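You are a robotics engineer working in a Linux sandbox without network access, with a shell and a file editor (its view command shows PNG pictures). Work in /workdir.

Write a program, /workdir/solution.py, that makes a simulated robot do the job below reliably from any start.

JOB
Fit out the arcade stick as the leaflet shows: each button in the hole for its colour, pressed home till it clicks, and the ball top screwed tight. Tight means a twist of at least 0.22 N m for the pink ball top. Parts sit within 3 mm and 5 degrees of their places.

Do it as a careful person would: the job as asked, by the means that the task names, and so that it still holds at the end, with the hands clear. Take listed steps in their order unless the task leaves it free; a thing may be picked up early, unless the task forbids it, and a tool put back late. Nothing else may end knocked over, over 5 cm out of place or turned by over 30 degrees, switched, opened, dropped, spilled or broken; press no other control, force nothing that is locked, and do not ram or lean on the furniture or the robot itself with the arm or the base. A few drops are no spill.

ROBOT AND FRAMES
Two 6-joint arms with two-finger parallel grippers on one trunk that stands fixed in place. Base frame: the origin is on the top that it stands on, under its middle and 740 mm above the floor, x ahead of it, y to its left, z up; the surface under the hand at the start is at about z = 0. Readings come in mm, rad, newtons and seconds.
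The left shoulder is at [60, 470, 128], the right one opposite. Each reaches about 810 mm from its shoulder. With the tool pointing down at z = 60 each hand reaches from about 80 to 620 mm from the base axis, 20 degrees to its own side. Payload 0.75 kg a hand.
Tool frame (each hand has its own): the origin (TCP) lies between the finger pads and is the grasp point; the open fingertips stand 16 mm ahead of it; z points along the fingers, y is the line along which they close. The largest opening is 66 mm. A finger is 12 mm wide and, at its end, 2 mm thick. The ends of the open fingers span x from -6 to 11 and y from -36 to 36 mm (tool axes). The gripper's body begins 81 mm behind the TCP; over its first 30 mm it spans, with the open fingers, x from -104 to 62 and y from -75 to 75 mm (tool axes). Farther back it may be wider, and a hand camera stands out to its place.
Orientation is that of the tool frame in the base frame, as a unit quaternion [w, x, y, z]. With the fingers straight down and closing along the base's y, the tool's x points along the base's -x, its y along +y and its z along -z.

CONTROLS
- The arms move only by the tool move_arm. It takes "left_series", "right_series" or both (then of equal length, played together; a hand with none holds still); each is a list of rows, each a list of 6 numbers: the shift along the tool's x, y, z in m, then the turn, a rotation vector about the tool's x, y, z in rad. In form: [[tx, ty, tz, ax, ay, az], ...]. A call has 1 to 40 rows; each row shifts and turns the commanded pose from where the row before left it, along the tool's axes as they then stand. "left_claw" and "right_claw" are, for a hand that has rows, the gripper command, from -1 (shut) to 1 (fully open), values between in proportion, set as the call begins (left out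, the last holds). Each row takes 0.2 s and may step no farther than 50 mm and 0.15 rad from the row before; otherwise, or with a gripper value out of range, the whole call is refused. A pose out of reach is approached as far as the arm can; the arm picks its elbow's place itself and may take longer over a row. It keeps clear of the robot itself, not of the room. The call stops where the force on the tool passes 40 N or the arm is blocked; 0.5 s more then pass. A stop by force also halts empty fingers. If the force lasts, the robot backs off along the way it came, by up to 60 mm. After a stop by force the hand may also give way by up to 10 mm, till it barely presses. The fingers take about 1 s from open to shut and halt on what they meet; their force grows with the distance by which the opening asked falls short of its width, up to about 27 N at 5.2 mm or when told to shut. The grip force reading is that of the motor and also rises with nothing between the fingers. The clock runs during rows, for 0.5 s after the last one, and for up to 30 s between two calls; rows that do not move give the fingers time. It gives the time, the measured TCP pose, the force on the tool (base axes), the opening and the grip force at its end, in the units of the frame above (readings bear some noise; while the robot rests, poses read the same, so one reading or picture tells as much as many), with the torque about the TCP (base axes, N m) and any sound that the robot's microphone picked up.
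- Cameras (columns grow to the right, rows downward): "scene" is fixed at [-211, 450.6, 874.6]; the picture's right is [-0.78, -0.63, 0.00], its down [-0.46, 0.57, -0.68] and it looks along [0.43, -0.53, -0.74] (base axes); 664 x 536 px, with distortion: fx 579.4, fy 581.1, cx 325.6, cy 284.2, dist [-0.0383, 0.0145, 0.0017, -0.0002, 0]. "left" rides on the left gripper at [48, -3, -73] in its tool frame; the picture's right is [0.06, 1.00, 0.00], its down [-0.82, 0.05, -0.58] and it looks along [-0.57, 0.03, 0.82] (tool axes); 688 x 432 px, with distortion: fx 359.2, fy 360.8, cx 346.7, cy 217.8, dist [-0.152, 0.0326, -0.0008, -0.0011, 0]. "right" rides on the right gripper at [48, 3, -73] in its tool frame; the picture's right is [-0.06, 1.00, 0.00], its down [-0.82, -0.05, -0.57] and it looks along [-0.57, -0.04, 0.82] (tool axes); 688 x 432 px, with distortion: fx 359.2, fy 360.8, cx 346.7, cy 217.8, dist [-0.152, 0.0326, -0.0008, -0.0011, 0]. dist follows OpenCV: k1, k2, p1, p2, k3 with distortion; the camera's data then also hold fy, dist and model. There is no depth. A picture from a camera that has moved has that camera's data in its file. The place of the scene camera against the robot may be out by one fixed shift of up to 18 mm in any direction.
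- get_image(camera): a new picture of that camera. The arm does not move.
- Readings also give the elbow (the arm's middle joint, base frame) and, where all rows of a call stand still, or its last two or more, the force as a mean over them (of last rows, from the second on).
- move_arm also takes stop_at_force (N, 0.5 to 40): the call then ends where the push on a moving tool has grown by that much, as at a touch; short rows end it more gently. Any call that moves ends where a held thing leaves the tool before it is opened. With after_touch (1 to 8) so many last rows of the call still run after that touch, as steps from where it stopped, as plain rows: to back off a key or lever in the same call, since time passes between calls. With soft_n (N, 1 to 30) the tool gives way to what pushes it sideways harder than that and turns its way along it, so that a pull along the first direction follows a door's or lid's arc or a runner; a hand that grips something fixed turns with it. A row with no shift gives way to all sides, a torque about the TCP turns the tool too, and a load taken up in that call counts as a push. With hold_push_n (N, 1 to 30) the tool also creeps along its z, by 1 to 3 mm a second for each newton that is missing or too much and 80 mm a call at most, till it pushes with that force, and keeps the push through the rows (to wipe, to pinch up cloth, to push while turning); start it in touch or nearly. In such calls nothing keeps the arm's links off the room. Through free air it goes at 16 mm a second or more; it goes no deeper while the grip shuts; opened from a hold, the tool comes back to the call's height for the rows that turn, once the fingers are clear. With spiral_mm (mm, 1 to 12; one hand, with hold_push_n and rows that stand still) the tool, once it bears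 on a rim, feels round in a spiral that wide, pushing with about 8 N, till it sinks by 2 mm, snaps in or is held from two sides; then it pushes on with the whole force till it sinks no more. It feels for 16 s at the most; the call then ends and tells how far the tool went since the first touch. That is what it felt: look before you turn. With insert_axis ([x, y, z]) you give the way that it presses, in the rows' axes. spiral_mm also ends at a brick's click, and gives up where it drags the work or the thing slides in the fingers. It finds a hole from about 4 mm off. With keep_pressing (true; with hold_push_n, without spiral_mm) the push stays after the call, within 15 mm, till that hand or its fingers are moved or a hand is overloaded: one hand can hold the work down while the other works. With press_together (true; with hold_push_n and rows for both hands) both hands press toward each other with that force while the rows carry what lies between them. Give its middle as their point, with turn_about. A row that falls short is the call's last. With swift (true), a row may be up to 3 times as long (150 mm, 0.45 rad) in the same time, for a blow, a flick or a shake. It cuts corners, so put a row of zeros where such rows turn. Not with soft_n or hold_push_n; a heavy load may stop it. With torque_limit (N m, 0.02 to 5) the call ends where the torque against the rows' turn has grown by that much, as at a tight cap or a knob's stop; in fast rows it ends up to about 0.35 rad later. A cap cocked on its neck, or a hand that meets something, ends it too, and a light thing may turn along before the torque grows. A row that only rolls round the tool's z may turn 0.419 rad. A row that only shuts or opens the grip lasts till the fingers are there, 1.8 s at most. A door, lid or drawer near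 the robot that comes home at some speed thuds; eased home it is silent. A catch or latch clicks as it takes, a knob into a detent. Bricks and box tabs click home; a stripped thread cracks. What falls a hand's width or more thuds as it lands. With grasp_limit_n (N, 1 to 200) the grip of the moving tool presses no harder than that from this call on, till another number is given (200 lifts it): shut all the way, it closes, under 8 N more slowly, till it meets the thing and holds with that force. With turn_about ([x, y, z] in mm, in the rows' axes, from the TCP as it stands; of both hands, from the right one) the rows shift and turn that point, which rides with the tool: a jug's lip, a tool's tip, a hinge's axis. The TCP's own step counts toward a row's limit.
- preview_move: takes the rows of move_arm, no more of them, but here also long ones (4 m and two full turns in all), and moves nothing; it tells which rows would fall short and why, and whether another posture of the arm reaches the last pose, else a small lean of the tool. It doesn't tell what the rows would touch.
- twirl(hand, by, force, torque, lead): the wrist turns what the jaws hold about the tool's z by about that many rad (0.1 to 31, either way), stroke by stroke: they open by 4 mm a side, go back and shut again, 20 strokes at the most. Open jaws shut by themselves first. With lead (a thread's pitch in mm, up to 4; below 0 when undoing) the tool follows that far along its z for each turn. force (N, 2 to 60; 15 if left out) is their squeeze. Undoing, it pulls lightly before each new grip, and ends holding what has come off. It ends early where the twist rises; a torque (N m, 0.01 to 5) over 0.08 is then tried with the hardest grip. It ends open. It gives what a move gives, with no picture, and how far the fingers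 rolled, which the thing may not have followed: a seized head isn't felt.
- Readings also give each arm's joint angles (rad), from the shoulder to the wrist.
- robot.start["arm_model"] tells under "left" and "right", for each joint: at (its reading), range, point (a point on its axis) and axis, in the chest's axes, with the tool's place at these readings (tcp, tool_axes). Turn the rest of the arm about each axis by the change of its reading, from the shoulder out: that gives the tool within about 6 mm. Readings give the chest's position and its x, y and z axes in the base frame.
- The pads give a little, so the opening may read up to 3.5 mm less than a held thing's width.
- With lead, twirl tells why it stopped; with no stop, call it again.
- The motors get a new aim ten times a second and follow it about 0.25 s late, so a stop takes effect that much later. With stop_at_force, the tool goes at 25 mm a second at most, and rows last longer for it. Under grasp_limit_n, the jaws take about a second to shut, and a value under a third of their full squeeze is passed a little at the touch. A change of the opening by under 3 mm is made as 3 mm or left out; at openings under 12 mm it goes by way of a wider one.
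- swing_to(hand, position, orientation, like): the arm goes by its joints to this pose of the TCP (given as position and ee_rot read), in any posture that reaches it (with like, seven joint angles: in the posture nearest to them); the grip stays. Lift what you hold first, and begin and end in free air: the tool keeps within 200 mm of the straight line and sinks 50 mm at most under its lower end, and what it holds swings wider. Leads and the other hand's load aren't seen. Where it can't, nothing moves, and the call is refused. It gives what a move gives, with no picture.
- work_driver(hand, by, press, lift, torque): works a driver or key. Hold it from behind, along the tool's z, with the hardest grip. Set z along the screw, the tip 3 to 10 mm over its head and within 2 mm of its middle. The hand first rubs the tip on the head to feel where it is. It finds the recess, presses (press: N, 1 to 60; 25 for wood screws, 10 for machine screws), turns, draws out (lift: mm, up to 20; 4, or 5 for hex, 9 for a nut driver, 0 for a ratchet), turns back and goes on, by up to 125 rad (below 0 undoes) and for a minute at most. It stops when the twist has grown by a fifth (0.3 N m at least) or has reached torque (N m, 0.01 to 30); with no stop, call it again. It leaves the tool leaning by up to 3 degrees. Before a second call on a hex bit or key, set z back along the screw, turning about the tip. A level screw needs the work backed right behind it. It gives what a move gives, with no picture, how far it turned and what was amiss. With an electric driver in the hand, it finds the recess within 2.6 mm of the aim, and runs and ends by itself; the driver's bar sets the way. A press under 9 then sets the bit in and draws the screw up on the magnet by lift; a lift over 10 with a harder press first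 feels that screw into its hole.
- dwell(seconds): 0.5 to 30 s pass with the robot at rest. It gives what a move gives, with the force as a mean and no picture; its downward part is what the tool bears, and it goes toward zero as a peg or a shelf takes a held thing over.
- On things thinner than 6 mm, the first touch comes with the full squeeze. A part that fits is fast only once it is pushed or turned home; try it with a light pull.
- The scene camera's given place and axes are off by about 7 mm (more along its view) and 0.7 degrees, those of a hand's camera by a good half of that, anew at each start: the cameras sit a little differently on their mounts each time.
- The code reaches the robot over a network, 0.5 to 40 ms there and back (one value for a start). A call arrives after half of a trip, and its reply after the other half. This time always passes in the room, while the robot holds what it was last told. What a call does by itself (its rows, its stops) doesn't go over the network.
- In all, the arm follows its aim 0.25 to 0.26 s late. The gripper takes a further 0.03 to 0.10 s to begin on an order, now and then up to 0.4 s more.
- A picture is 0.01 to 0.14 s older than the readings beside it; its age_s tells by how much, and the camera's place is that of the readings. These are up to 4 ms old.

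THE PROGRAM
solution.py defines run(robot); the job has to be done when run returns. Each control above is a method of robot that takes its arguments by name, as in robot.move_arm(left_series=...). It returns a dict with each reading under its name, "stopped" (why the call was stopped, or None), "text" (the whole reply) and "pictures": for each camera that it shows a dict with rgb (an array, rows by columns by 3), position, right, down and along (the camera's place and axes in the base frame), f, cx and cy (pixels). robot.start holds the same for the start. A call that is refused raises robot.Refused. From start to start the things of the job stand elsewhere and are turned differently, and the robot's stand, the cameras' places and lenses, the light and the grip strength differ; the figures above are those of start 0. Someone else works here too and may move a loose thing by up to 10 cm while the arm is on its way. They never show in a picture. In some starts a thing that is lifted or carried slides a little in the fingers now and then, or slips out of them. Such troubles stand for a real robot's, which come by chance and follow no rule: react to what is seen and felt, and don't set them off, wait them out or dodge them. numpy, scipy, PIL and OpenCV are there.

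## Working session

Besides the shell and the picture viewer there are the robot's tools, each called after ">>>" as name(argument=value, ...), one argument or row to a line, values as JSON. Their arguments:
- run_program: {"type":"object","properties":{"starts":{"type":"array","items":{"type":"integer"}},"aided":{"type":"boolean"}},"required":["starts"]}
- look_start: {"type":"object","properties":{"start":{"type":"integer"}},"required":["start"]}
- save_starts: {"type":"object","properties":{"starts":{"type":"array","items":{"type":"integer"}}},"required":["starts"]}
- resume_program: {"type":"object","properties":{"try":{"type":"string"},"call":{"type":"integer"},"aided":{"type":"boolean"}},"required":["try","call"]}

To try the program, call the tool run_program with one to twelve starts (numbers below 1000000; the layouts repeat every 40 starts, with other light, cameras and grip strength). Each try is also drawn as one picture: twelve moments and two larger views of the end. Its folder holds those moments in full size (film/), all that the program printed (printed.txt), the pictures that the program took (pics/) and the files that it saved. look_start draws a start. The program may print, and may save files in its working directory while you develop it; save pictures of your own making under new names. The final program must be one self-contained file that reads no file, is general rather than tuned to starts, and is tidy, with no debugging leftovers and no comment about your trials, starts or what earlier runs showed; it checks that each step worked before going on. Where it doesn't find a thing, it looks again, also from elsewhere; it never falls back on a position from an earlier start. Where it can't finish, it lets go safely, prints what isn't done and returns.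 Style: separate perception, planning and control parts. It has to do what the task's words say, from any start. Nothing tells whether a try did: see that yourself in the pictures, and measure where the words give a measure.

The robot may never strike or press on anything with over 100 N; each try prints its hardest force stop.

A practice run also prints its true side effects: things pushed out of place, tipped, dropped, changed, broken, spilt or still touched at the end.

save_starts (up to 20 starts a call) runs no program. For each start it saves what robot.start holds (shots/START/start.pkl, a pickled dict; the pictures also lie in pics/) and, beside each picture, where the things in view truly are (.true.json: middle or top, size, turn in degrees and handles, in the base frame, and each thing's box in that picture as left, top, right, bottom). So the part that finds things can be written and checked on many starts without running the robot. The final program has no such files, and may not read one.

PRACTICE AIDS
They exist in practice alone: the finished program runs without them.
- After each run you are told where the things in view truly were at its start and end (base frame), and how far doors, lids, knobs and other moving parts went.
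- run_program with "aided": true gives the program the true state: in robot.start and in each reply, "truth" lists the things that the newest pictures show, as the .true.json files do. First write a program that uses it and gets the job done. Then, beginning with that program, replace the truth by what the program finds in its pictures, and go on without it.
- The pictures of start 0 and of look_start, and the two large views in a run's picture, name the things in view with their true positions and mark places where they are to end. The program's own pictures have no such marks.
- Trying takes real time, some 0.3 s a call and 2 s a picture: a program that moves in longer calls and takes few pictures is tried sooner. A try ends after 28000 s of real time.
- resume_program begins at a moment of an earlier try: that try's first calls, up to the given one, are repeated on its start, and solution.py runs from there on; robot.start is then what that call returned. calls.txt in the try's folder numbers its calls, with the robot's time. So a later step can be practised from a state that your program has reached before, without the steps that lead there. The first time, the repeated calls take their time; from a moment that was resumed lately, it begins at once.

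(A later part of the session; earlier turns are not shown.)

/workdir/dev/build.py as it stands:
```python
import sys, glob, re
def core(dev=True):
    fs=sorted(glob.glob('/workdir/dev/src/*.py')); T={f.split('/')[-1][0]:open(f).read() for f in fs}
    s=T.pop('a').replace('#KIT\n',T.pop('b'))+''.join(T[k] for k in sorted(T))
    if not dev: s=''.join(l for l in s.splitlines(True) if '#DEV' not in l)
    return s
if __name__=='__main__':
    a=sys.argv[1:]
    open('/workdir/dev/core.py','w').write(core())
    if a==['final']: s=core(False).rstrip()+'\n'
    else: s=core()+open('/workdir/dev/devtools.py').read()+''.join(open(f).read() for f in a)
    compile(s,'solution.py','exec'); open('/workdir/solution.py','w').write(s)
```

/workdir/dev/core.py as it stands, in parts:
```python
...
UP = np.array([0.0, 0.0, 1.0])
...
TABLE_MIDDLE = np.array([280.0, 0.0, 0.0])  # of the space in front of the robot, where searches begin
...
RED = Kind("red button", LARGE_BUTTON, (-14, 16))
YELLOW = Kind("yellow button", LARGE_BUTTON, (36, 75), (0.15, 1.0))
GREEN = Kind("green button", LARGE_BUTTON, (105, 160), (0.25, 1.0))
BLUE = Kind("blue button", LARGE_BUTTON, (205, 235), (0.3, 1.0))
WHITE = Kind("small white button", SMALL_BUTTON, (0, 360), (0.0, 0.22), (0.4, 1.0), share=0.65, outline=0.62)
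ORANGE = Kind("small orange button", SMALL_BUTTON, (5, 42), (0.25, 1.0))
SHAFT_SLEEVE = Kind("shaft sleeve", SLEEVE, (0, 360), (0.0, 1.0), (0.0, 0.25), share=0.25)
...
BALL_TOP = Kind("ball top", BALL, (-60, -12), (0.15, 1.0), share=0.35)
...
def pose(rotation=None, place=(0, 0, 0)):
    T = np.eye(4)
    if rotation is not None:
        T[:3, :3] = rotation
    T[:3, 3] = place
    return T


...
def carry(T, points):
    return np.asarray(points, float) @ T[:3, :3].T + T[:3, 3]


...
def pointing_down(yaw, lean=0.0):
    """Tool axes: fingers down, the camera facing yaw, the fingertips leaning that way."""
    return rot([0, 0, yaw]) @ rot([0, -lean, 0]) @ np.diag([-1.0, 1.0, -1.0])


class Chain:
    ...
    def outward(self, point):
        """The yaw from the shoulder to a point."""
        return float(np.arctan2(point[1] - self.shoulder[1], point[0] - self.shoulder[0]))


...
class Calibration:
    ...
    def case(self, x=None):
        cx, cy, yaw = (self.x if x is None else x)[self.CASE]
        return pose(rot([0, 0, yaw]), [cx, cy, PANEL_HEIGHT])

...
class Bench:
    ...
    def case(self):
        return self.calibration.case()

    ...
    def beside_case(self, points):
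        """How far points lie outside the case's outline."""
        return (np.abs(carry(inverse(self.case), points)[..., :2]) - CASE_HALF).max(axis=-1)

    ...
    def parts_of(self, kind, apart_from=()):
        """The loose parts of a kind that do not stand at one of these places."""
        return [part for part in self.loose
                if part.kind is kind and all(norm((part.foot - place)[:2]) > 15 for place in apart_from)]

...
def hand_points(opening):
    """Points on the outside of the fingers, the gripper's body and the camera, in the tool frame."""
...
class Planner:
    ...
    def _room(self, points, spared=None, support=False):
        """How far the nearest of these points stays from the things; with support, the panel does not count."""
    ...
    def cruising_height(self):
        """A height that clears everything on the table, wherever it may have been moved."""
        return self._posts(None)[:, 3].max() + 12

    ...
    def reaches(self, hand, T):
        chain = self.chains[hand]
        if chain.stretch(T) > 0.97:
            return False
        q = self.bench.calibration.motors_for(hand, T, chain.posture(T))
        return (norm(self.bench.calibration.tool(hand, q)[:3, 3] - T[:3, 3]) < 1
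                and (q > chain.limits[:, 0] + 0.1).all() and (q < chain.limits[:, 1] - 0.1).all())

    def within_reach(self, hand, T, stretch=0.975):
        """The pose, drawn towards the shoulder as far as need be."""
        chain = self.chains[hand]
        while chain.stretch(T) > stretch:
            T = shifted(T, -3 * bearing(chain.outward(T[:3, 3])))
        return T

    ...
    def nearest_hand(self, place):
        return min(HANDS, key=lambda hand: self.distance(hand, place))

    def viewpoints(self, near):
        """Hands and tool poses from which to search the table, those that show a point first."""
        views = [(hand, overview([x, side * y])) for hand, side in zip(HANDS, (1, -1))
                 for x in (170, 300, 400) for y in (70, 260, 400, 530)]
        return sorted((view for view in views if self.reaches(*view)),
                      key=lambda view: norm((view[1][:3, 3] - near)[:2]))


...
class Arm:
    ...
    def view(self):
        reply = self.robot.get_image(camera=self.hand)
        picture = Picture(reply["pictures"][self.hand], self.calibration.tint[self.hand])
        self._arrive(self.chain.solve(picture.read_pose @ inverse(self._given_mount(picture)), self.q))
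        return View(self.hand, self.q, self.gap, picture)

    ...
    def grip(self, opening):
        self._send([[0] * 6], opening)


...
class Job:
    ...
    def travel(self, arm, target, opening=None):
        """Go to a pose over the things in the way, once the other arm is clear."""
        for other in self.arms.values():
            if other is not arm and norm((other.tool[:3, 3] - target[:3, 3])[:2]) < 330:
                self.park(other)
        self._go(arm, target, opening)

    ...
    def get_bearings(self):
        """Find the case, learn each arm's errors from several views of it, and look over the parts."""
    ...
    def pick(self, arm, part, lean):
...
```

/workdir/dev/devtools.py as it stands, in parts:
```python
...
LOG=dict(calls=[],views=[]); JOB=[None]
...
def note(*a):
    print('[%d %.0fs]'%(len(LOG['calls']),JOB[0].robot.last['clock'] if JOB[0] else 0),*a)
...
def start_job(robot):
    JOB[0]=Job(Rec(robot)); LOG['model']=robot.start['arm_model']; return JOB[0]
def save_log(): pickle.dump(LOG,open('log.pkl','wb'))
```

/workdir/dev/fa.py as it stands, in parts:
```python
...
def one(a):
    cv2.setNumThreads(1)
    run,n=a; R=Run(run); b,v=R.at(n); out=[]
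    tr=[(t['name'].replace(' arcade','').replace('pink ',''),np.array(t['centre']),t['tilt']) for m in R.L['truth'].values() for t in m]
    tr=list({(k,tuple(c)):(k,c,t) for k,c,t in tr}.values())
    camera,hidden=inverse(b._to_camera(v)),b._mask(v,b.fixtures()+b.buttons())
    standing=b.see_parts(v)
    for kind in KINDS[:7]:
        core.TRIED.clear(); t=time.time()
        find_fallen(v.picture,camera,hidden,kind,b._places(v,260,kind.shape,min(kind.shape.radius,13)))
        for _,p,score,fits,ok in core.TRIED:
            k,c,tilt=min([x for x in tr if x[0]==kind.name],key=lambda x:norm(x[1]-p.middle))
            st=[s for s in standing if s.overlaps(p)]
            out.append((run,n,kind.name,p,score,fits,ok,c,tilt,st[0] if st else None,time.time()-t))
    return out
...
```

```bash
cd /workdir/dev && sed -i "s/t\['tilt'\]) for m/t.get('tilt',0)) for m/" fa.py && time python3 fa.py 034_start1 034_start4 034_start7 > fa.txt; wc -l fa.txt; cat fa.txt | head -190
```

```text
200 fa.txt
1 113 blue button  s1.00 q0.78 ok tilt  84/ 30 [1. 3. 1.] 
1 113 blue button  s0.70 q0.93 ok tilt 144/ 30 [13. -6.  5.] 
1 116 blue button  s1.00 q0.97 ok tilt  29/ 30 [ 1.  2. -1.] 
1 116 blue button  s0.96 q0.81 ok tilt  32/ 30 [ 0.  3. -1.] 
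1 122 blue button  s1.00 q0.89 ok tilt  84/ 30 [ 1.  2. -0.] 
1 126 blue button  s1.00 q0.97 ok tilt  31/ 30 [ 1.  6. -2.] 
1 126 blue button  s1.00 q0.89 ok tilt 150/ 30 [4. 2. 6.] 
1 126 blue button  s1.00 q0.98 ok tilt 152/  0 [ 9.  1. -7.] st q0.95
1 116 green button s1.00 q0.86 ok tilt 135/148 [ 4. -4. -5.] 
1 126 green button s1.00 q0.94 ok tilt 153/148 [ 3.  4. -2.] 
1 130 green button s1.00 q0.89 ok tilt 145/148 [ 8.  1. -5.] 
1 130 green button s0.80 q0.93 ok tilt 146/148 [ 5.  4. -4.] 
1 134 green button s1.00 q0.98 ok tilt 154/148 [ 2.  4. -4.] 
1 134 green button s0.65 q0.96 ok tilt 129/148 [ 2.  3. -5.] 
1 116 green button s1.00 q0.95 ok tilt 159/ 84 [ 4.  3. -4.] 
1 116 green button s0.67 q0.91 ok tilt 152/ 84 [-5.  9. -9.] 
1 122 green button s0.83 q0.82 ok tilt 132/ 84 [-8. 12.  0.] 
1 126 green button s1.00 q1.00 ok tilt 108/ 84 [ 6.  8. -6.] 
1 130 green button s1.00 q0.85 ok tilt  99/ 84 [-11.   2.   2.] 
1 116 red button   s1.00 q0.80 ok tilt 134/ 84 [  4.  -7. -11.] 
1 126 red button   s1.00 q0.90 ok tilt 117/ 84 [ 1.  3. -7.] 
1 130 red button   s1.00 q0.96 ok tilt  90/ 84 [ 5.  3. -6.] 
1 130 red button   s0.58 q0.84 ok tilt  92/ 84 [12. -2. -3.] 
1 113 red button   s1.00 q0.85 ok tilt  88/180 [ 2.  1. -3.] 
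1 113 red button   s1.00 q0.92 ok tilt 176/180 [ 1.  3. -3.] 
1 116 red button   s1.00 q1.00 ok tilt 178/180 [1. 3. 1.] 
1 122 red button   s1.00 q0.98 ok tilt 172/180 [ 2.  2. -3.] 
1 122 red button   s0.58 q0.98 ok tilt 175/180 [ 1.  2. -3.] 
1 126 red button   s1.00 q0.93 ok tilt 179/180 [1. 5. 0.] 
1 126 red button   s0.83 q0.90 ok tilt 175/180 [1. 4. 1.] 
1 113 shaft sleeve s1.00 q0.94 ok tilt  42/ 90 [ -17. -256.   50.] 
1 113 shaft sleeve s1.00 q0.87 ok tilt 143/ 90 [ -18. -214.   55.] 
1 113 shaft sleeve s0.98 q0.80 ok tilt  94/ 90 [ -85. -182.   54.] 
1 116 shaft sleeve s1.00 q0.86 ok tilt  46/ 90 [  -5. -381.    1.] 
1 116 shaft sleeve s1.00 q0.76 ok tilt 150/ 90 [ -18. -297.   52.] 
1 116 shaft sleeve s1.00 q0.87 ok tilt 115/ 90 [ -83. -295.   52.] 
1 119 shaft sleeve s1.00 q0.78 ok tilt 138/ 90 [-128. -185.   52.] 
1 119 shaft sleeve s0.70 q1.00 ok tilt 146/ 90 [0. 4. 1.] 
1 119 shaft sleeve s0.67 q0.70 ok tilt  84/ 90 [-72. -56.   1.] 
1 122 shaft sleeve s1.00 q0.95 ok tilt  86/ 90 [  90. -243.    1.] 
1 122 shaft sleeve s1.00 q0.75 ok tilt 132/ 90 [ -27. -260.   55.] 
1 122 shaft sleeve s1.00 q0.98 ok tilt 149/ 90 [ -73. -258.   51.] 
1 124 shaft sleeve s1.00 q1.00 ok tilt  89/ 90 [ 1.  2. -4.] 
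1 124 shaft sleeve s0.90 q0.74 ok tilt 122/ 90 [-11. -44.  -2.] 
1 126 shaft sleeve s1.00 q0.72 ok tilt 148/ 90 [ -16. -304.   49.] 
1 126 shaft sleeve s1.00 q0.84 ok tilt 124/ 90 [ -75. -264.   49.] 
1 126 shaft sleeve s1.00 q0.88 ok tilt 170/ 90 [ -24. -265.   52.] 
1 130 shaft sleeve s1.00 q0.87 ok tilt 146/ 90 [   3. -373.    2.] 
1 130 shaft sleeve s1.00 q0.71 ok tilt 133/ 90 [ -27. -303.   53.] 
1 130 shaft sleeve s1.00 q0.91 ok tilt 113/ 90 [ -89. -301.   54.] 
1 132 shaft sleeve s0.83 q0.98 ok tilt  91/ 90 [-1.  6.  1.] 
1 134 shaft sleeve s0.77 q0.98 ok tilt 152/ 90 [  88. -242.    0.] st q0.80
1 134 shaft sleeve s0.74 q0.79 ok tilt 100/ 90 [  -1. -350.   -4.] 
1 113 small orange s1.00 q1.00 ok tilt  91/ 84 [ 1.  3. -3.] 
1 113 small orange s0.58 q0.89 ok tilt 143/ 84 [-4.  9. -3.] 
1 116 small orange s1.00 q0.91 ok tilt 100/ 84 [ 3.  3. -5.] 
1 122 small orange s1.00 q1.00 ok tilt  93/ 84 [ 4.  3. -4.] 
1 126 small orange s1.00 q0.96 ok tilt 135/ 84 [ 2. 10. -5.] 
1 126 small orange s0.67 q0.65 ok tilt 117/ 84 [-5. 18. -6.] 
1 113 small white  s0.92 q0.93 ok tilt 169/  0 [-0.  4.  1.] st q0.85
1 128 small white  s1.00 q0.88 ok tilt 159/  0 [-1.  2. 10.] st q0.91
1 126 yellow butto s0.58 q0.85 ok tilt 147/  0 [2. 7. 0.] st q1.00
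1 130 yellow butto s1.00 q0.98 ok tilt 158/  0 [ 3.  2. -4.] st q0.96
1 130 yellow butto s0.67 q0.98 ok tilt 110/  0 [ 5.  1. -5.] st q0.96
4 114 blue button  s1.00 q0.98 ok tilt 121/121 [-1.  4. -2.] 
4 117 blue button  s0.74 q0.61 ok tilt 121/121 [13.  0.  3.] 
4 120 blue button  s1.00 q0.96 ok tilt 123/121 [-1.  4. -0.] 
4 120 blue button  s0.73 q0.83 ok tilt 127/121 [-10.   8.   7.] 
4 120 blue button  s0.58 q0.80 -- tilt  42/121 [13.  7. 11.] 
4 123 blue button  s1.00 q0.88 ok tilt 127/121 [-5.  4.  2.] 
4 125 blue button  s1.00 q1.00 ok tilt 140/121 [-2. 11.  4.] 
4 131 blue button  s0.59 q0.72 ok tilt 106/121 [-126.  -55.    1.] 
4 135 blue button  s1.00 q1.00 ok tilt 174/  0 [ 1.  5. 17.] st q0.95
4 123 green button s1.00 q0.91 ok tilt 173/180 [ 4.  4. -2.] 
4 123 green button s0.87 q0.89 ok tilt  87/180 [-4.  8.  2.] 
4 127 green button s1.00 q0.99 ok tilt 163/180 [ 3.  6. -2.] 
4 127 green button s0.57 q0.70 ok tilt 145/180 [16.  6. -4.] 
4 131 green button s1.00 q0.91 ok tilt 173/180 [ 4.  6. -2.] 
4 135 green button s1.00 q1.00 ok tilt 178/180 [1. 6. 3.] 
4 117 red button   s1.00 q1.00 ok tilt 164/  0 [-2.  5. 12.] st q0.93
4 123 red button   s0.67 q0.72 ok tilt  37/  0 [11.  4. -1.] st q1.00
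4 131 red button   s0.92 q0.91 ok tilt  99/  0 [ 3.  5. -2.] st q0.96
4 135 red button   s1.00 q0.89 ok tilt 166/  0 [ 7.  3. -9.] st q0.86
4 135 red button   s0.53 q0.88 ok tilt 113/  0 [-2.  5. -7.] st q0.86
4 114 shaft sleeve s1.00 q0.95 ok tilt  75/ 90 [ 33. -12.  -8.] 
4 114 shaft sleeve s1.00 q0.75 ok tilt 119/ 90 [  33. -178.   54.] 
4 114 shaft sleeve s1.00 q0.95 ok tilt 134/ 90 [ -16. -177.   58.] 
4 117 shaft sleeve s1.00 q0.96 ok tilt 139/ 90 [ 141. -214.    5.] 
4 117 shaft sleeve s1.00 q0.91 ok tilt 139/ 90 [-6.  9.  8.] 
4 117 shaft sleeve s1.00 q0.86 ok tilt 116/ 90 [ -11. -179.   60.] 
4 120 shaft sleeve s1.00 q0.96 ok tilt  88/ 90 [ 31. -12.   5.] 
4 120 shaft sleeve s1.00 q0.97 ok tilt 121/ 90 [-9.  7.  7.] 
4 120 shaft sleeve s1.00 q0.87 ok tilt 123/ 90 [  84. -180.   56.] 
4 123 shaft sleeve s1.00 q0.99 ok tilt 129/ 90 [  83. -209.   55.] 
4 123 shaft sleeve s1.00 q0.78 ok tilt 126/ 90 [  -3. -168.   53.] st q1.00
4 123 shaft sleeve s1.00 q0.83 ok tilt 120/ 90 [  19. -143.   55.] 
4 125 shaft sleeve s1.00 q0.84 ok tilt  78/ 90 [-1.  4.  0.] 
4 125 shaft sleeve s1.00 q0.78 ok tilt 115/ 90 [ 31. -62.  58.] 
4 125 shaft sleeve s1.00 q0.82 ok tilt 147/ 90 [ -1. -58.  55.] 
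4 127 shaft sleeve s1.00 q0.74 ok tilt 122/ 90 [ -10. -188.   58.] 
4 127 shaft sleeve s1.00 q0.95 ok tilt  90/ 90 [  30. -183.   55.] 
4 127 shaft sleeve s1.00 q0.76 ok tilt 143/ 90 [ -16. -163.   55.] 
4 129 shaft sleeve s1.00 q1.00 ok tilt 126/ 90 [-75. -91.  56.] 
4 129 shaft sleeve s1.00 q1.00 ok tilt 137/ 90 [-74. -57.  55.] 
4 129 shaft sleeve s0.90 q0.88 ok tilt 121/ 90 [-102.  -28.    5.] 
4 131 shaft sleeve s1.00 q0.83 ok tilt 106/ 90 [  88. -372.   14.] 
4 131 shaft sleeve s0.99 q0.93 ok tilt 124/ 90 [  77. -251.   59.] 
4 133 shaft sleeve s0.99 q0.90 ok tilt 119/ 90 [ 36. -63.  57.] 
4 133 shaft sleeve s0.94 q0.90 ok tilt  84/ 90 [ 17. -16.   4.] 
4 133 shaft sleeve s0.89 q0.79 ok tilt 142/ 90 [ 66. -25.   2.] 
4 135 shaft sleeve s1.00 q0.82 ok tilt 150/ 90 [  40. -187.   54.] 
4 114 small orange s1.00 q0.94 ok tilt 156/ 84 [-1.  5. -3.] 
4 114 small orange s1.00 q0.82 ok tilt 161/ 84 [ -70. -118.   64.] 
4 114 small orange s0.57 q0.88 ok tilt 156/ 84 [ -71. -116.   73.] 
4 120 small orange s1.00 q0.94 ok tilt 157/ 84 [-1.  5. -0.] 
4 120 small orange s1.00 q0.92 ok tilt 131/ 84 [ -73. -118.   57.] 
4 125 small orange s1.00 q0.96 ok tilt  94/ 84 [-5.  6.  2.] 
4 125 small orange s0.63 q0.98 ok tilt  92/ 84 [-5.  6.  1.] 
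4 133 small orange s1.00 q0.91 ok tilt  82/ 84 [-2.  3. -1.] 
4 133 small orange s0.67 q0.90 ok tilt 113/ 84 [1. 7. 1.] 
4 129 small white  s1.00 q0.86 ok tilt 157/  1 [-1.  4.  5.] st q0.89
4 129 small white  s1.00 q0.71 ok tilt 138/  1 [97.  8.  2.] st q1.00
4 123 small white  s1.00 q0.77 ok tilt 121/  0 [ 183. -388.   -2.] 
4 125 small white  s1.00 q0.87 ok tilt 141/  0 [-2.  4.  3.] st q0.80
4 131 small white  s0.97 q0.71 ok tilt 114/  0 [ 166. -445.    2.] 
4 127 yellow butto s1.00 q0.88 ok tilt 123/  0 [ 3.  3. -3.] st q0.88
4 114 yellow butto s1.00 q1.00 ok tilt 122/122 [-1.  4. -1.] 
4 114 yellow butto s0.65 q0.90 ok tilt 148/122 [-2.  4. -1.] 
4 117 yellow butto s1.00 q1.00 ok tilt 122/122 [-1.  5. -1.] 
4 117 yellow butto s0.58 q0.89 ok tilt 118/122 [-2.  6. -2.] 
4 120 yellow butto s1.00 q1.00 ok tilt 126/122 [-7.  6.  7.] 
4 120 yellow butto s0.58 q0.79 ok tilt 136/122 [-7.  9. -1.] 
4 123 yellow butto s1.00 q0.99 ok tilt 124/122 [-0.  5. -0.] 
4 123 yellow butto s0.58 q0.63 ok tilt  85/122 [5. 7. 1.] 
4 127 yellow butto s0.91 q0.75 ok tilt 142/122 [-3. -5.  4.] 
7 122 blue button  s0.94 q0.80 ok tilt 140/  0 [ 3. -6. -3.] st q0.74
7 109 blue button  s1.00 q0.80 ok tilt  74/ 84 [ 24. -59. -53.] 
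7 109 blue button  s1.00 q0.82 ok tilt 147/ 84 [ 9. -2. -1.] 
7 109 blue button  s0.83 q0.82 ok tilt 141/ 84 [ 2.  4. -9.] 
7 112 blue button  s1.00 q0.81 ok tilt  81/ 84 [ 7. -1. -1.] 
7 118 blue button  s1.00 q0.98 ok tilt  87/ 84 [10.  0. -3.] 
7 118 blue button  s1.00 q0.91 ok tilt 141/ 84 [ 68. -17. -58.] 
7 122 blue button  s1.00 q0.85 ok tilt 126/ 84 [ 3. -2. -1.] 
7 118 green button s1.00 q0.95 ok tilt 121/123 [ 6.  1. -3.] 
7 126 green button s1.00 q0.86 ok tilt 122/123 [ 3. -1.  0.] 
7 122 green button s1.00 q0.91 ok tilt  88/ 83 [ 5. -5. -5.] 
7 109 red button   s1.00 q0.92 ok tilt 112/  0 [ 7. -2. -3.] 
7 109 red button   s1.00 q0.82 ok tilt 144/  0 [ 6. -6. -1.] st q1.00
7 112 red button   s1.00 q1.00 ok tilt 176/  0 [ 5. -1. 17.] st q0.95
7 122 red button   s1.00 q0.80 ok tilt  97/  0 [ 3.  3. -5.] st q0.94
7 109 shaft sleeve s1.00 q0.95 ok tilt 143/ 90 [ -38. -284.   55.] 
7 109 shaft sleeve s1.00 q0.87 ok tilt 113/ 90 [ -30. -256.   53.] 
7 109 shaft sleeve s1.00 q0.84 ok tilt 118/ 90 [ -68. -250.   51.] 
7 112 shaft sleeve s1.00 q0.93 ok tilt 156/ 90 [ -36. -291.   42.] 
7 112 shaft sleeve s1.00 q0.86 ok tilt 110/ 90 [ -31. -263.   58.] 
7 115 shaft sleeve s1.00 q0.75 ok tilt 165/ 90 [-144. -258.   51.] 
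7 115 shaft sleeve s1.00 q0.90 ok tilt 131/ 90 [-147. -254.   52.] 
7 115 shaft sleeve s1.00 q0.73 ok tilt 114/ 90 [ -30. -218.   51.] 
7 118 shaft sleeve s1.00 q0.95 ok tilt 118/ 90 [ -35. -290.   48.] 
7 118 shaft sleeve s1.00 q0.82 ok tilt 113/ 90 [ -35. -262.   53.] 
7 118 shaft sleeve s1.00 q0.83 ok tilt 119/ 90 [-141. -255.   53.] 
7 120 shaft sleeve s1.00 q0.79 ok tilt 128/ 90 [ -18. -150.   54.] 
7 120 shaft sleeve s1.00 q0.80 ok tilt 138/ 90 [ -51. -145.   53.] 
7 120 shaft sleeve s1.00 q0.85 ok tilt 142/ 90 [ -90. -144.   49.] 
7 122 shaft sleeve s1.00 q0.80 ok tilt 148/ 90 [ -39. -273.   53.] 
7 122 shaft sleeve s1.00 q0.88 ok tilt 139/ 90 [ -65. -264.   49.] 
7 126 shaft sleeve s1.00 q0.87 ok tilt 149/ 90 [-150. -263.   51.] 
7 126 shaft sleeve s1.00 q0.86 ok tilt  44/ 90 [-141. -225.   47.] 
7 128 shaft sleeve s0.92 q0.71 ok tilt 105/ 90 [  14. -116.    3.] 
7 128 shaft sleeve s0.90 q0.81 ok tilt 140/ 90 [ -19. -117.   -2.] 
7 130 shaft sleeve s0.98 q0.79 ok tilt  85/ 90 [  -7. -232.   52.] 
7 130 shaft sleeve s0.56 q0.72 ok tilt 104/ 90 [ -10. -324.    2.] 
7 130 shaft sleeve s0.53 q0.92 ok tilt 135/ 90 [ -11. -317.   48.] 
7 109 small orange s0.58 q0.88 ok tilt  25/  0 [ 8.  6. -5.] st q0.89
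7 109 small orange s0.54 q0.95 ok tilt  89/  0 [  71. -332.    0.] 
7 112 small orange s1.00 q0.94 ok tilt  95/  0 [ 4.  1. -3.] st q0.93
7 112 small orange s0.98 q0.94 ok tilt 103/  0 [ 3. -2.  0.] st q0.93
7 112 small orange s0.62 q0.86 ok tilt 119/  0 [ -69. -329.   -6.] 
7 115 small orange s1.00 q0.98 ok tilt 162/  0 [ 4.  2. -3.] st q0.97
7 115 small orange s0.67 q0.85 ok tilt 144/  0 [14.  7. -8.] st q0.97
7 124 small white  s1.00 q0.88 ok tilt 156/  0 [4. 1. 6.] st q0.86
7 124 small white  s1.00 q0.72 ok tilt 135/  0 [104.  -1.  -5.] st q1.00
7 109 small white  s1.00 q0.95 ok tilt 140/ 84 [ 5.  2. -4.] 
7 112 small white  s1.00 q0.93 ok tilt 156/ 84 [ 4.  3. -5.] st q0.69
7 115 small white  s1.00 q0.95 ok tilt 148/ 84 [ 6.  3. -3.] st q0.69
7 120 small white  s1.00 q0.89 ok tilt  91/ 84 [ 4. -0.  2.] 
7 120 small white  s1.00 q0.94 ok tilt 128/ 84 [151.  12.   4.] 
7 112 yellow butto s0.97 q0.82 ok tilt  23/  0 [ 5. -6. -2.] 
7 118 yellow butto s1.00 q0.77 ok tilt 155/  0 [ 8. -2.  1.] 
7 109 yellow butto s1.00 q0.99 ok tilt 179/180 [5. 1. 1.] 
real	1m34.521s
user	3m0.792s
sys	0m3.768s
```

```bash
cd /workdir && cat > dev/e15.py <<'E'
def run(robot):
    J=start_job(robot); rng=np.random.default_rng(int(robot.start['right_position'][0]*10)); LOG['truth']={}; LOG['close']={}
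    try:
        J.get_bearings()
        order=[BALL_TOP,SHAFT_SLEEVE,WHITE,ORANGE,WHITE,RED,YELLOW,GREEN,BLUE,GREEN,BLUE]
        for i,kind in enumerate(order):
            try:
                p=J.bench.parts_of(kind)[0]; hand=J.planner.nearest_hand(p.foot); arm=J.arms[hand]
                J.pick(arm,p,0.0)
                goal=J.bench.case[:3,3]+np.r_[rng.normal(0,50,2),0]; s=rng.uniform(0.0,1.1)
                at=p.foot+s*(goal-p.foot); at[2]=J.planner.cruising_height()+25
                J.travel(arm,J.planner.within_reach(hand,pose(pointing_down(arm.chain.outward(at)+rng.uniform(-.5,.5),0.75),at),0.93))
                arm.grip(60); J.bench.held[hand]=None
            except (Trouble,ValueError,IndexError) as e: note('trouble',e)
        T_={}
        for hand,T in J.planner.viewpoints(TABLE_MIDDLE):
            if abs(T[1,3])<450 and T[0,3]<350:
                J.travel(J.arms[hand],T,66); J.arms[hand].view(); tr=LOG['truth'][len(LOG['calls'])]=LOG['calls'][-1][2].get('truth')
                for t in tr: T_[t['name'],tuple(t['centre'])]=t
        J.bench.loose=[]
        for t in T_.values():
            c=np.array(t['centre'])
            if not (t.get('tilt',0)>10 and any(w in t['name'] for w in('button','sleeve','ball'))) or not 100<c[0]<440: continue
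            hand=J.planner.nearest_hand(c); arm=J.arms[hand]; note('FALLEN',t['name'],c,t['tilt'])
            for turn,lean in ((0,0),(1.3,0),(-1.3,0),(rng.uniform(-1,1),0.5),(rng.uniform(-1,1),-0.4)):
                axes=pointing_down(arm.chain.outward(c)+turn,lean); T=pose(axes,c-axes@[3,0,10]+(40 if c[2]>40 or J.bench.beside_case(c)>50 else 70)*UP)
                if not J.planner.reaches(hand,T) or J.planner._room(carry(T,hand_points(50)))<5: continue
                try:
                    J.travel(arm,T,50); arm.view(); LOG['close'][len(LOG['calls'])]=t
                except Trouble as e: note('trouble',e)
    except Exception: traceback.print_exc(file=sys.stdout)
    finally: save_log(); print(' '*2100+'.')
E
python3 dev/build.py dev/e15.py
```

```text
(no output)
```

>>> run_program(
  starts=[2,5,9,12],
  aided=true,
)

```text
start 2: the program ran to its end; ended at 476 s after 211 calls; force stops 0; side effects: none; picture: runs/035_start2/film.png
truly, at the start (base frame, mm): arcade stick case middle [274.0, -66.0, 44.0], turned -95.0 degrees; shaft sleeve middle [341.0, 184.0, 17.0], turned -85.0 degrees; dust washer middle [334.0, 259.0, 17.0], turned -85.0 degrees; red arcade button middle [294.0, -381.0, 18.0], turned -89.0 degrees; yellow arcade button middle [218.0, -308.0, 18.0], turned -89.0 degrees; green arcade button middle [369.0, -380.0, 18.0], turned -89.0 degrees; blue arcade button middle [220.0, -458.0, 18.0], turned -89.0 degrees; yellow arcade button middle [295.0, -456.0, 18.0], turned -89.0 degrees; blue arcade button middle [368.0, -305.0, 18.0], turned -89.0 degrees; red arcade button middle [219.0, -383.0, 18.0], turned -89.0 degrees; green arcade button middle [293.0, -306.0, 18.0], turned -89.0 degrees; small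 white button middle [235.0, 250.0, 18.0], turned -85.0 degrees; small orange button middle [241.0, 175.0, 18.0], turned -85.0 degrees; small white button middle [228.0, 325.0, 18.0], turned -85.0 degrees; pink ball top middle [328.0, 334.0, 20.0], turned -85.0 degrees; white button tray middle [309.0, -386.0, 6.0], turned -89.0 degrees
truly, at the end (base frame, mm): arcade stick case middle [274.0, -66.0, 44.0], turned -95.0 degrees; shaft sleeve middle [283.0, 113.0, 6.0], turned 65.0 degrees; dust washer middle [332.0, 261.0, 17.0], turned -84.0 degrees; red arcade button middle [281.0, -228.0, 16.0], turned 111.0 degrees; yellow arcade button middle [276.0, -350.0, 20.0], turned 25.0 degrees; green arcade button middle [360.0, -386.0, 18.0], turned 66.0 degrees; blue arcade button middle [292.0, -288.0, 20.0], turned -75.0 degrees; yellow arcade button middle [295.0, -456.0, 18.0], turned -89.0 degrees; blue arcade button middle [279.0, -73.0, 69.0], turned -1.0 degrees; red arcade button middle [219.0, -383.0, 18.0], turned -89.0 degrees; green arcade button middle [307.0, 24.0, 68.0], turned -47.0 degrees; small white button middle [232.0, 253.0, 18.0], turned -85.0 degrees; small orange button middle [337.0, -131.0, 62.0], turned -101.0 degrees; small white button middle [227.0, 47.0, 67.0], turned -132.0 degrees; pink ball top middle [309.0, 288.0, 21.0], turned -81.0 degrees; teal lever tray middle [292.0, 258.0, 11.0], turned -85.0 degrees
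LLEN yellow arcade button [ 276. -350.   20.] 84
[150 335s] FALLEN green arcade button [ 360. -386.   18.] 180
[160 359s] FALLEN blue arcade button [ 292. -288.   20.] 84
[170 382s] FALLEN blue arcade button [279. -73.  69.] 90
[180 405s] FALLEN small orange button [ 337. -131.   62.] 33
[190 427s] FALLEN small white button [227.  47.  67.] 84
[201 453s] FALLEN pink ball top [309. 288.  21.] 73
                                                                                                                                                                                                                                                                                                                                                                                                                                                                                                                                                                                                                                                                                                                                                                                                                                                                                                                                                                                                                                                                                                                                                                                                                                                                                                                                                                                                                                                                                                                                                                                                                                                                                                                                                                                                                                                                                                                                                                                                                                                                                  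                                                                                                  .

start 5: the program ran to its end; ended at 331 s after 146 calls; force stops 1, the hardest at 45 N; side effects: none; picture: runs/035_start5/film.png
truly, at the start (base frame, mm): arcade stick case middle [278.0, -72.0, 44.0], turned -89.0 degrees; shaft sleeve middle [351.0, 175.0, 17.0], turned -85.0 degrees; dust washer middle [344.0, 250.0, 17.0], turned -85.0 degrees; red arcade button middle [355.0, -408.0, 18.0], turned 76.0 degrees; yellow arcade button middle [225.0, -280.0, 18.0], turned -90.0 degrees; green arcade button middle [375.0, -355.0, 18.0], turned -90.0 degrees; blue arcade button middle [225.0, -430.0, 18.0], turned -90.0 degrees; yellow arcade button middle [300.0, -430.0, 18.0], turned -90.0 degrees; blue arcade button middle [375.0, -280.0, 18.0], turned -90.0 degrees; red arcade button middle [225.0, -355.0, 18.0], turned -90.0 degrees; green arcade button middle [300.0, -280.0, 18.0], turned -90.0 degrees; small white button middle [245.0, 241.0, 18.0], turned -85.0 degrees; small orange button middle [251.0, 167.0, 18.0], turned -85.0 degrees; small white button middle [239.0, 316.0, 18.0], turned -85.0 degrees; pink ball top middle [338.0, 324.0, 20.0], turned -85.0 degrees; white button tray middle [315.0, -360.0, 6.0], turned -90.0 degrees
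truly, at the end (base frame, mm): arcade stick case middle [278.0, -72.0, 44.0], turned -89.0 degrees; shaft sleeve middle [324.0, 44.0, 60.0], turned -23.0 degrees; dust washer middle [342.0, 252.0, 17.0], turned -85.0 degrees; red arcade button middle [357.0, -410.0, 18.0], turned 72.0 degrees; yellow arcade button middle [265.0, -248.0, 20.0], turned 107.0 degrees; green arcade button middle [348.0, -262.0, 18.0], turned 173.0 degrees; blue arcade button middle [391.0, -313.0, 20.0], turned 78.0 degrees; yellow arcade button middle [300.0, -430.0, 18.0], turned -90.0 degrees; blue arcade button middle [376.0, -281.0, 18.0], turned -91.0 degrees; red arcade button middle [318.0, -250.0, 20.0], turned -141.0 degrees; green arcade button middle [300.0, -282.0, 18.0], turned -87.0 degrees; small white button middle [243.0, 244.0, 18.0], turned -85.0 degrees; small orange button middle [249.0, 169.0, 18.0], turned -85.0 degrees; small white button middle [321.0, -7.0, 68.0], turned 167.0 degrees; pink ball top middle [56.0, -34.0, 18.0], turned -96.0 degrees; arcade stick leaflet middle [570.0, -60.0, 133.0], turned -90.0 degrees
1.05  0.72 -1.27]
[70 168s] gripped 32.0
[72 172s]    << heard: thud | stops so far: 1, the hardest at 45 N
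[99 218s] FALLEN shaft sleeve [324.  44.  60.] 90
[107 236s] FALLEN yellow arcade button [ 265. -248.   20.] 160
[118 266s] FALLEN blue arcade button [ 391. -313.   20.] 84
[128 290s] FALLEN red arcade button [ 318. -250.   20.] 84
[138 312s] FALLEN small white button [321.  -7.  68.] 180
                                                                                                                                                                                                                                                                                                                                                                                                                                                                                                                                                                                                                                                                                                                                                                                                                                                                                                                                                                                                                                                                                                                                                                                                                                                                                                                                                                                                                                                                                                                                                                                                                                                                                                                                                                                                                                                                                                                                                                                                                                                                                                                                                                                    .

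start 9: the program ran to its end; ended at 456 s after 196 calls; force stops 0; side effects: none; picture: runs/035_start9/film.png
truly, at the start (base frame, mm): arcade stick case middle [259.0, -119.0, 44.0], turned -167.0 degrees; shaft sleeve middle [330.0, 121.0, 17.0], turned -77.0 degrees; dust washer middle [314.0, 194.0, 17.0], turned -77.0 degrees; red arcade button middle [294.0, -420.0, 18.0], turned -89.0 degrees; yellow arcade button middle [218.0, -346.0, 18.0], turned -89.0 degrees; green arcade button middle [369.0, -419.0, 18.0], turned -89.0 degrees; blue arcade button middle [220.0, -496.0, 18.0], turned -89.0 degrees; yellow arcade button middle [295.0, -495.0, 18.0], turned -89.0 degrees; blue arcade button middle [368.0, -344.0, 18.0], turned -89.0 degrees; red arcade button middle [219.0, -421.0, 18.0], turned -89.0 degrees; green arcade button middle [293.0, -345.0, 18.0], turned -89.0 degrees; small white button middle [216.0, 172.0, 18.0], turned -77.0 degrees; small orange button middle [233.0, 99.0, 18.0], turned -77.0 degrees; small white button middle [200.0, 245.0, 18.0], turned -77.0 degrees; pink ball top middle [297.0, 267.0, 20.0], turned -77.0 degrees; purple t-shirt middle [592.0, 388.0, 44.0], its own corners (two of the hem, then the upper outer ends) [[498.0, 380.0, 3.0], [602.0, 406.0, 2.0], [511.0, 259.0, 12.0], [523.0, 447.0, 1.0]], the middle of its top edge [702.0, 356.0, 5.0], 12% lying open
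truly, at the end (base frame, mm): arcade stick case middle [259.0, -119.0, 44.0], turned -167.0 degrees; shaft sleeve middle [296.0, 54.0, 13.0], turned 126.0 degrees; red arcade button middle [262.0, -72.0, 62.0], turned -56.0 degrees; yellow arcade button middle [293.0, -101.0, 70.0], turned -62.0 degrees; green arcade button middle [391.0, -320.0, 20.0], turned -83.0 degrees; blue arcade button middle [198.0, -191.0, 68.0], turned -5.0 degrees; yellow arcade button middle [295.0, -495.0, 18.0], turned -89.0 degrees; blue arcade button middle [355.0, -150.0, 68.0], turned -28.0 degrees; red arcade button middle [219.0, -421.0, 18.0], turned -89.0 degrees; green arcade button middle [283.0, -271.0, 16.0], turned 6.0 degrees; small white button middle [280.0, 39.0, 13.0], turned -179.0 degrees; small orange button middle [268.0, -112.0, 42.0], turned -100.0 degrees; small white button middle [93.0, -8.0, 14.0], turned -112.0 degrees; pink ball top middle [345.0, 270.0, 22.0], turned 115.0 degrees; teal lever tray middle [273.0, 188.0, 11.0], turned -77.0 degrees; white button tray middle [309.0, -425.0, 6.0], turned -89.0 degrees
LLEN red arcade button [262. -72.  62.] 131
[137 316s] FALLEN yellow arcade button [ 293. -101.   70.] 84
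[147 337s] FALLEN green arcade button [ 391. -320.   20.] 84
[155 357s] FALLEN blue arcade button [ 355. -150.   68.] 180
[165 379s] FALLEN green arcade button [ 283. -271.   16.] 84
[175 402s] FALLEN small white button [280.  39.  13.] 84
[186 430s] FALLEN pink ball top [345. 270.  22.] 38
                                                                                                                                                                                                                                                                                                                                                                                                                                                                                                                                                                                                                                                                                                                                                                                                                                                                                                                                                                                                                                                                                                                                                                                                                                                                                                                                                                                                                                                                                                                                                                                                                                                                                                                                                                                                                                                                                                                                                                                                                                                                                                                                                                                    .

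start 12: the program ran to its end; ended at 383 s after 162 calls; force stops 0; side effects: none; picture: runs/035_start12/film.png
truly, at the start (base frame, mm): arcade stick case middle [271.0, -62.0, 44.0], turned -7.0 degrees; shaft sleeve middle [340.0, 165.0, 17.0], turned -85.0 degrees; dust washer middle [333.0, 240.0, 17.0], turned -85.0 degrees; red arcade button middle [294.0, -371.0, 18.0], turned -89.0 degrees; yellow arcade button middle [219.0, -296.0, 18.0], turned -89.0 degrees; green arcade button middle [369.0, -370.0, 18.0], turned -89.0 degrees; blue arcade button middle [220.0, -446.0, 18.0], turned -89.0 degrees; yellow arcade button middle [295.0, -446.0, 18.0], turned -89.0 degrees; blue arcade button middle [369.0, -295.0, 18.0], turned -89.0 degrees; red arcade button middle [219.0, -371.0, 18.0], turned -89.0 degrees; green arcade button middle [294.0, -296.0, 18.0], turned -89.0 degrees; small white button middle [233.0, 231.0, 18.0], turned -85.0 degrees; small orange button middle [240.0, 157.0, 18.0], turned -85.0 degrees; small white button middle [227.0, 306.0, 18.0], turned -85.0 degrees; pink ball top middle [326.0, 315.0, 20.0], turned -85.0 degrees; purple t-shirt middle [592.0, 438.0, 44.0], its own corners (two of the hem, then the upper outer ends) [[498.0, 430.0, 3.0], [602.0, 456.0, 2.0], [511.0, 309.0, 12.0], [523.0, 497.0, 1.0]], the middle of its top edge [702.0, 406.0, 5.0], 12% lying open
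truly, at the end (base frame, mm): arcade stick case middle [271.0, -62.0, 44.0], turned -7.0 degrees; shaft sleeve middle [169.0, -199.0, 6.0], turned 162.0 degrees; dust washer middle [332.0, 241.0, 17.0], turned -85.0 degrees; red arcade button middle [375.0, -329.0, 20.0], turned -84.0 degrees; yellow arcade button middle [219.0, -296.0, 18.0], turned -89.0 degrees; green arcade button middle [369.0, -370.0, 18.0], turned -88.0 degrees; blue arcade button middle [252.0, -104.0, 63.0], turned 47.0 degrees; yellow arcade button middle [342.0, -314.0, 18.0], turned -177.0 degrees; blue arcade button middle [348.0, -147.0, 68.0], turned -81.0 degrees; red arcade button middle [219.0, -371.0, 18.0], turned -89.0 degrees; green arcade button middle [423.0, -204.0, 14.0], turned -110.0 degrees; small white button middle [233.0, 232.0, 18.0], turned -85.0 degrees; small orange button middle [332.0, 76.0, 15.0], turned -154.0 degrees; small white button middle [334.0, -59.0, 42.0], turned -64.0 degrees; pink ball top middle [240.0, -13.0, 70.0], turned -91.0 degrees; teal lever tray middle [293.0, 237.0, 11.0], turned -85.0 degrees
n [ 370.9 -293.4    4.5] q0.74 moved [-0.02  0.91 -0.21]
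[81 199s] down [0.45 0.15 1.38]
[82 200s] gripped 31.6
[112 256s] FALLEN shaft sleeve [ 169. -199.    6.] 90
[122 281s] FALLEN red arcade button [ 375. -329.   20.] 84
[132 306s] FALLEN blue arcade button [ 252. -104.   63.] 120
[142 328s] FALLEN small orange button [332.  76.  15.] 141
[153 358s] FALLEN pink ball top [240. -13.  70.] 125
                                                                                                                                                                                                                                                                                                                                                                                                                                                                                                                                                                                                                                                                                                                                                                                                                                                                                                                                                                                                                                                                                                                                                                                                                                                                                                                                                                                                                                                                                                                                                                                                                                                                                                                                                                                                                                                                                                                                                                                                                                                                                                                                           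                                         .
```

```bash
cd /workdir && ls dev dev/src && wc -l dev/src/* && diff -r dev/src dev/src_033 | wc -l && cat dev/build.py
```

```text
dev:
__pycache__
a.png
an1.py
an2.py
an3.py
an4.py
b.png
ba1.pkl
ba1.py
build.py
cal1.py
col.py
col0.py
col2.py
core.py
devtools.py
dims.py
dims2.py
dims3.py
e1.py
e10.py
e11.py
e12.py
e13.py
e14.py
e15.py
e2.py
e2b.py
e3.py
e4.py
e5.py
e6.py
e7.py
e8.py
e9.py
ed.py
fa.pkl
fa.py
fa.txt
finger0.py
finger1.pkl
finger1.py
fobs.pkl
geo0.pkl
geo0.py
kin0.py
lib0.py
lint.py
lp.py
ph.pkl
ph.py
ph2.py
ph3.py
reach.py
sheet.py
sheet0.png
sheet1.png
sheet2.png
sheet3.png
sheet4.png
sheet5.png
sheet6.png
sm.py
src
src_020
src_022
src_028
src_033
st.py
t1.py
t2.py
t_cal.py
t_find.py
track0.pkl
track0.py
vcase.py
vis0.py
viz.py
wb.py
wb2.py

dev/src:
a_base.py
b_kit.py
c_vision.py
d_parts.py
e_case.py
f_bench.py
g_plan.py
h_arm.py
i_job.py
  171 dev/src/a_base.py
  101 dev/src/b_kit.py
  205 dev/src/c_vision.py
  234 dev/src/d_parts.py
  183 dev/src/e_case.py
  180 dev/src/f_bench.py
  237 dev/src/g_plan.py
  280 dev/src/h_arm.py
  472 dev/src/i_job.py
 2063 total
158
import sys, glob, re
def core(dev=True):
    fs=sorted(glob.glob('/workdir/dev/src/*.py')); T={f.split('/')[-1][0]:open(f).read() for f in fs}
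    s=T.pop('a').replace('#KIT\n',T.pop('b'))+''.join(T[k] for k in sorted(T))
    if not dev: s=''.join(l for l in s.splitlines(True) if '#DEV' not in l)
    return s
if __name__=='__main__':
    a=sys.argv[1:]
    open('/workdir/dev/core.py','w').write(core())
    if a==['final']: s=core(False).rstrip()+'\n'
    else: s=core()+open('/workdir/dev/devtools.py').read()+''.join(open(f).read() for f in a)
    compile(s,'solution.py','exec'); open('/workdir/solution.py','w').write(s)
```

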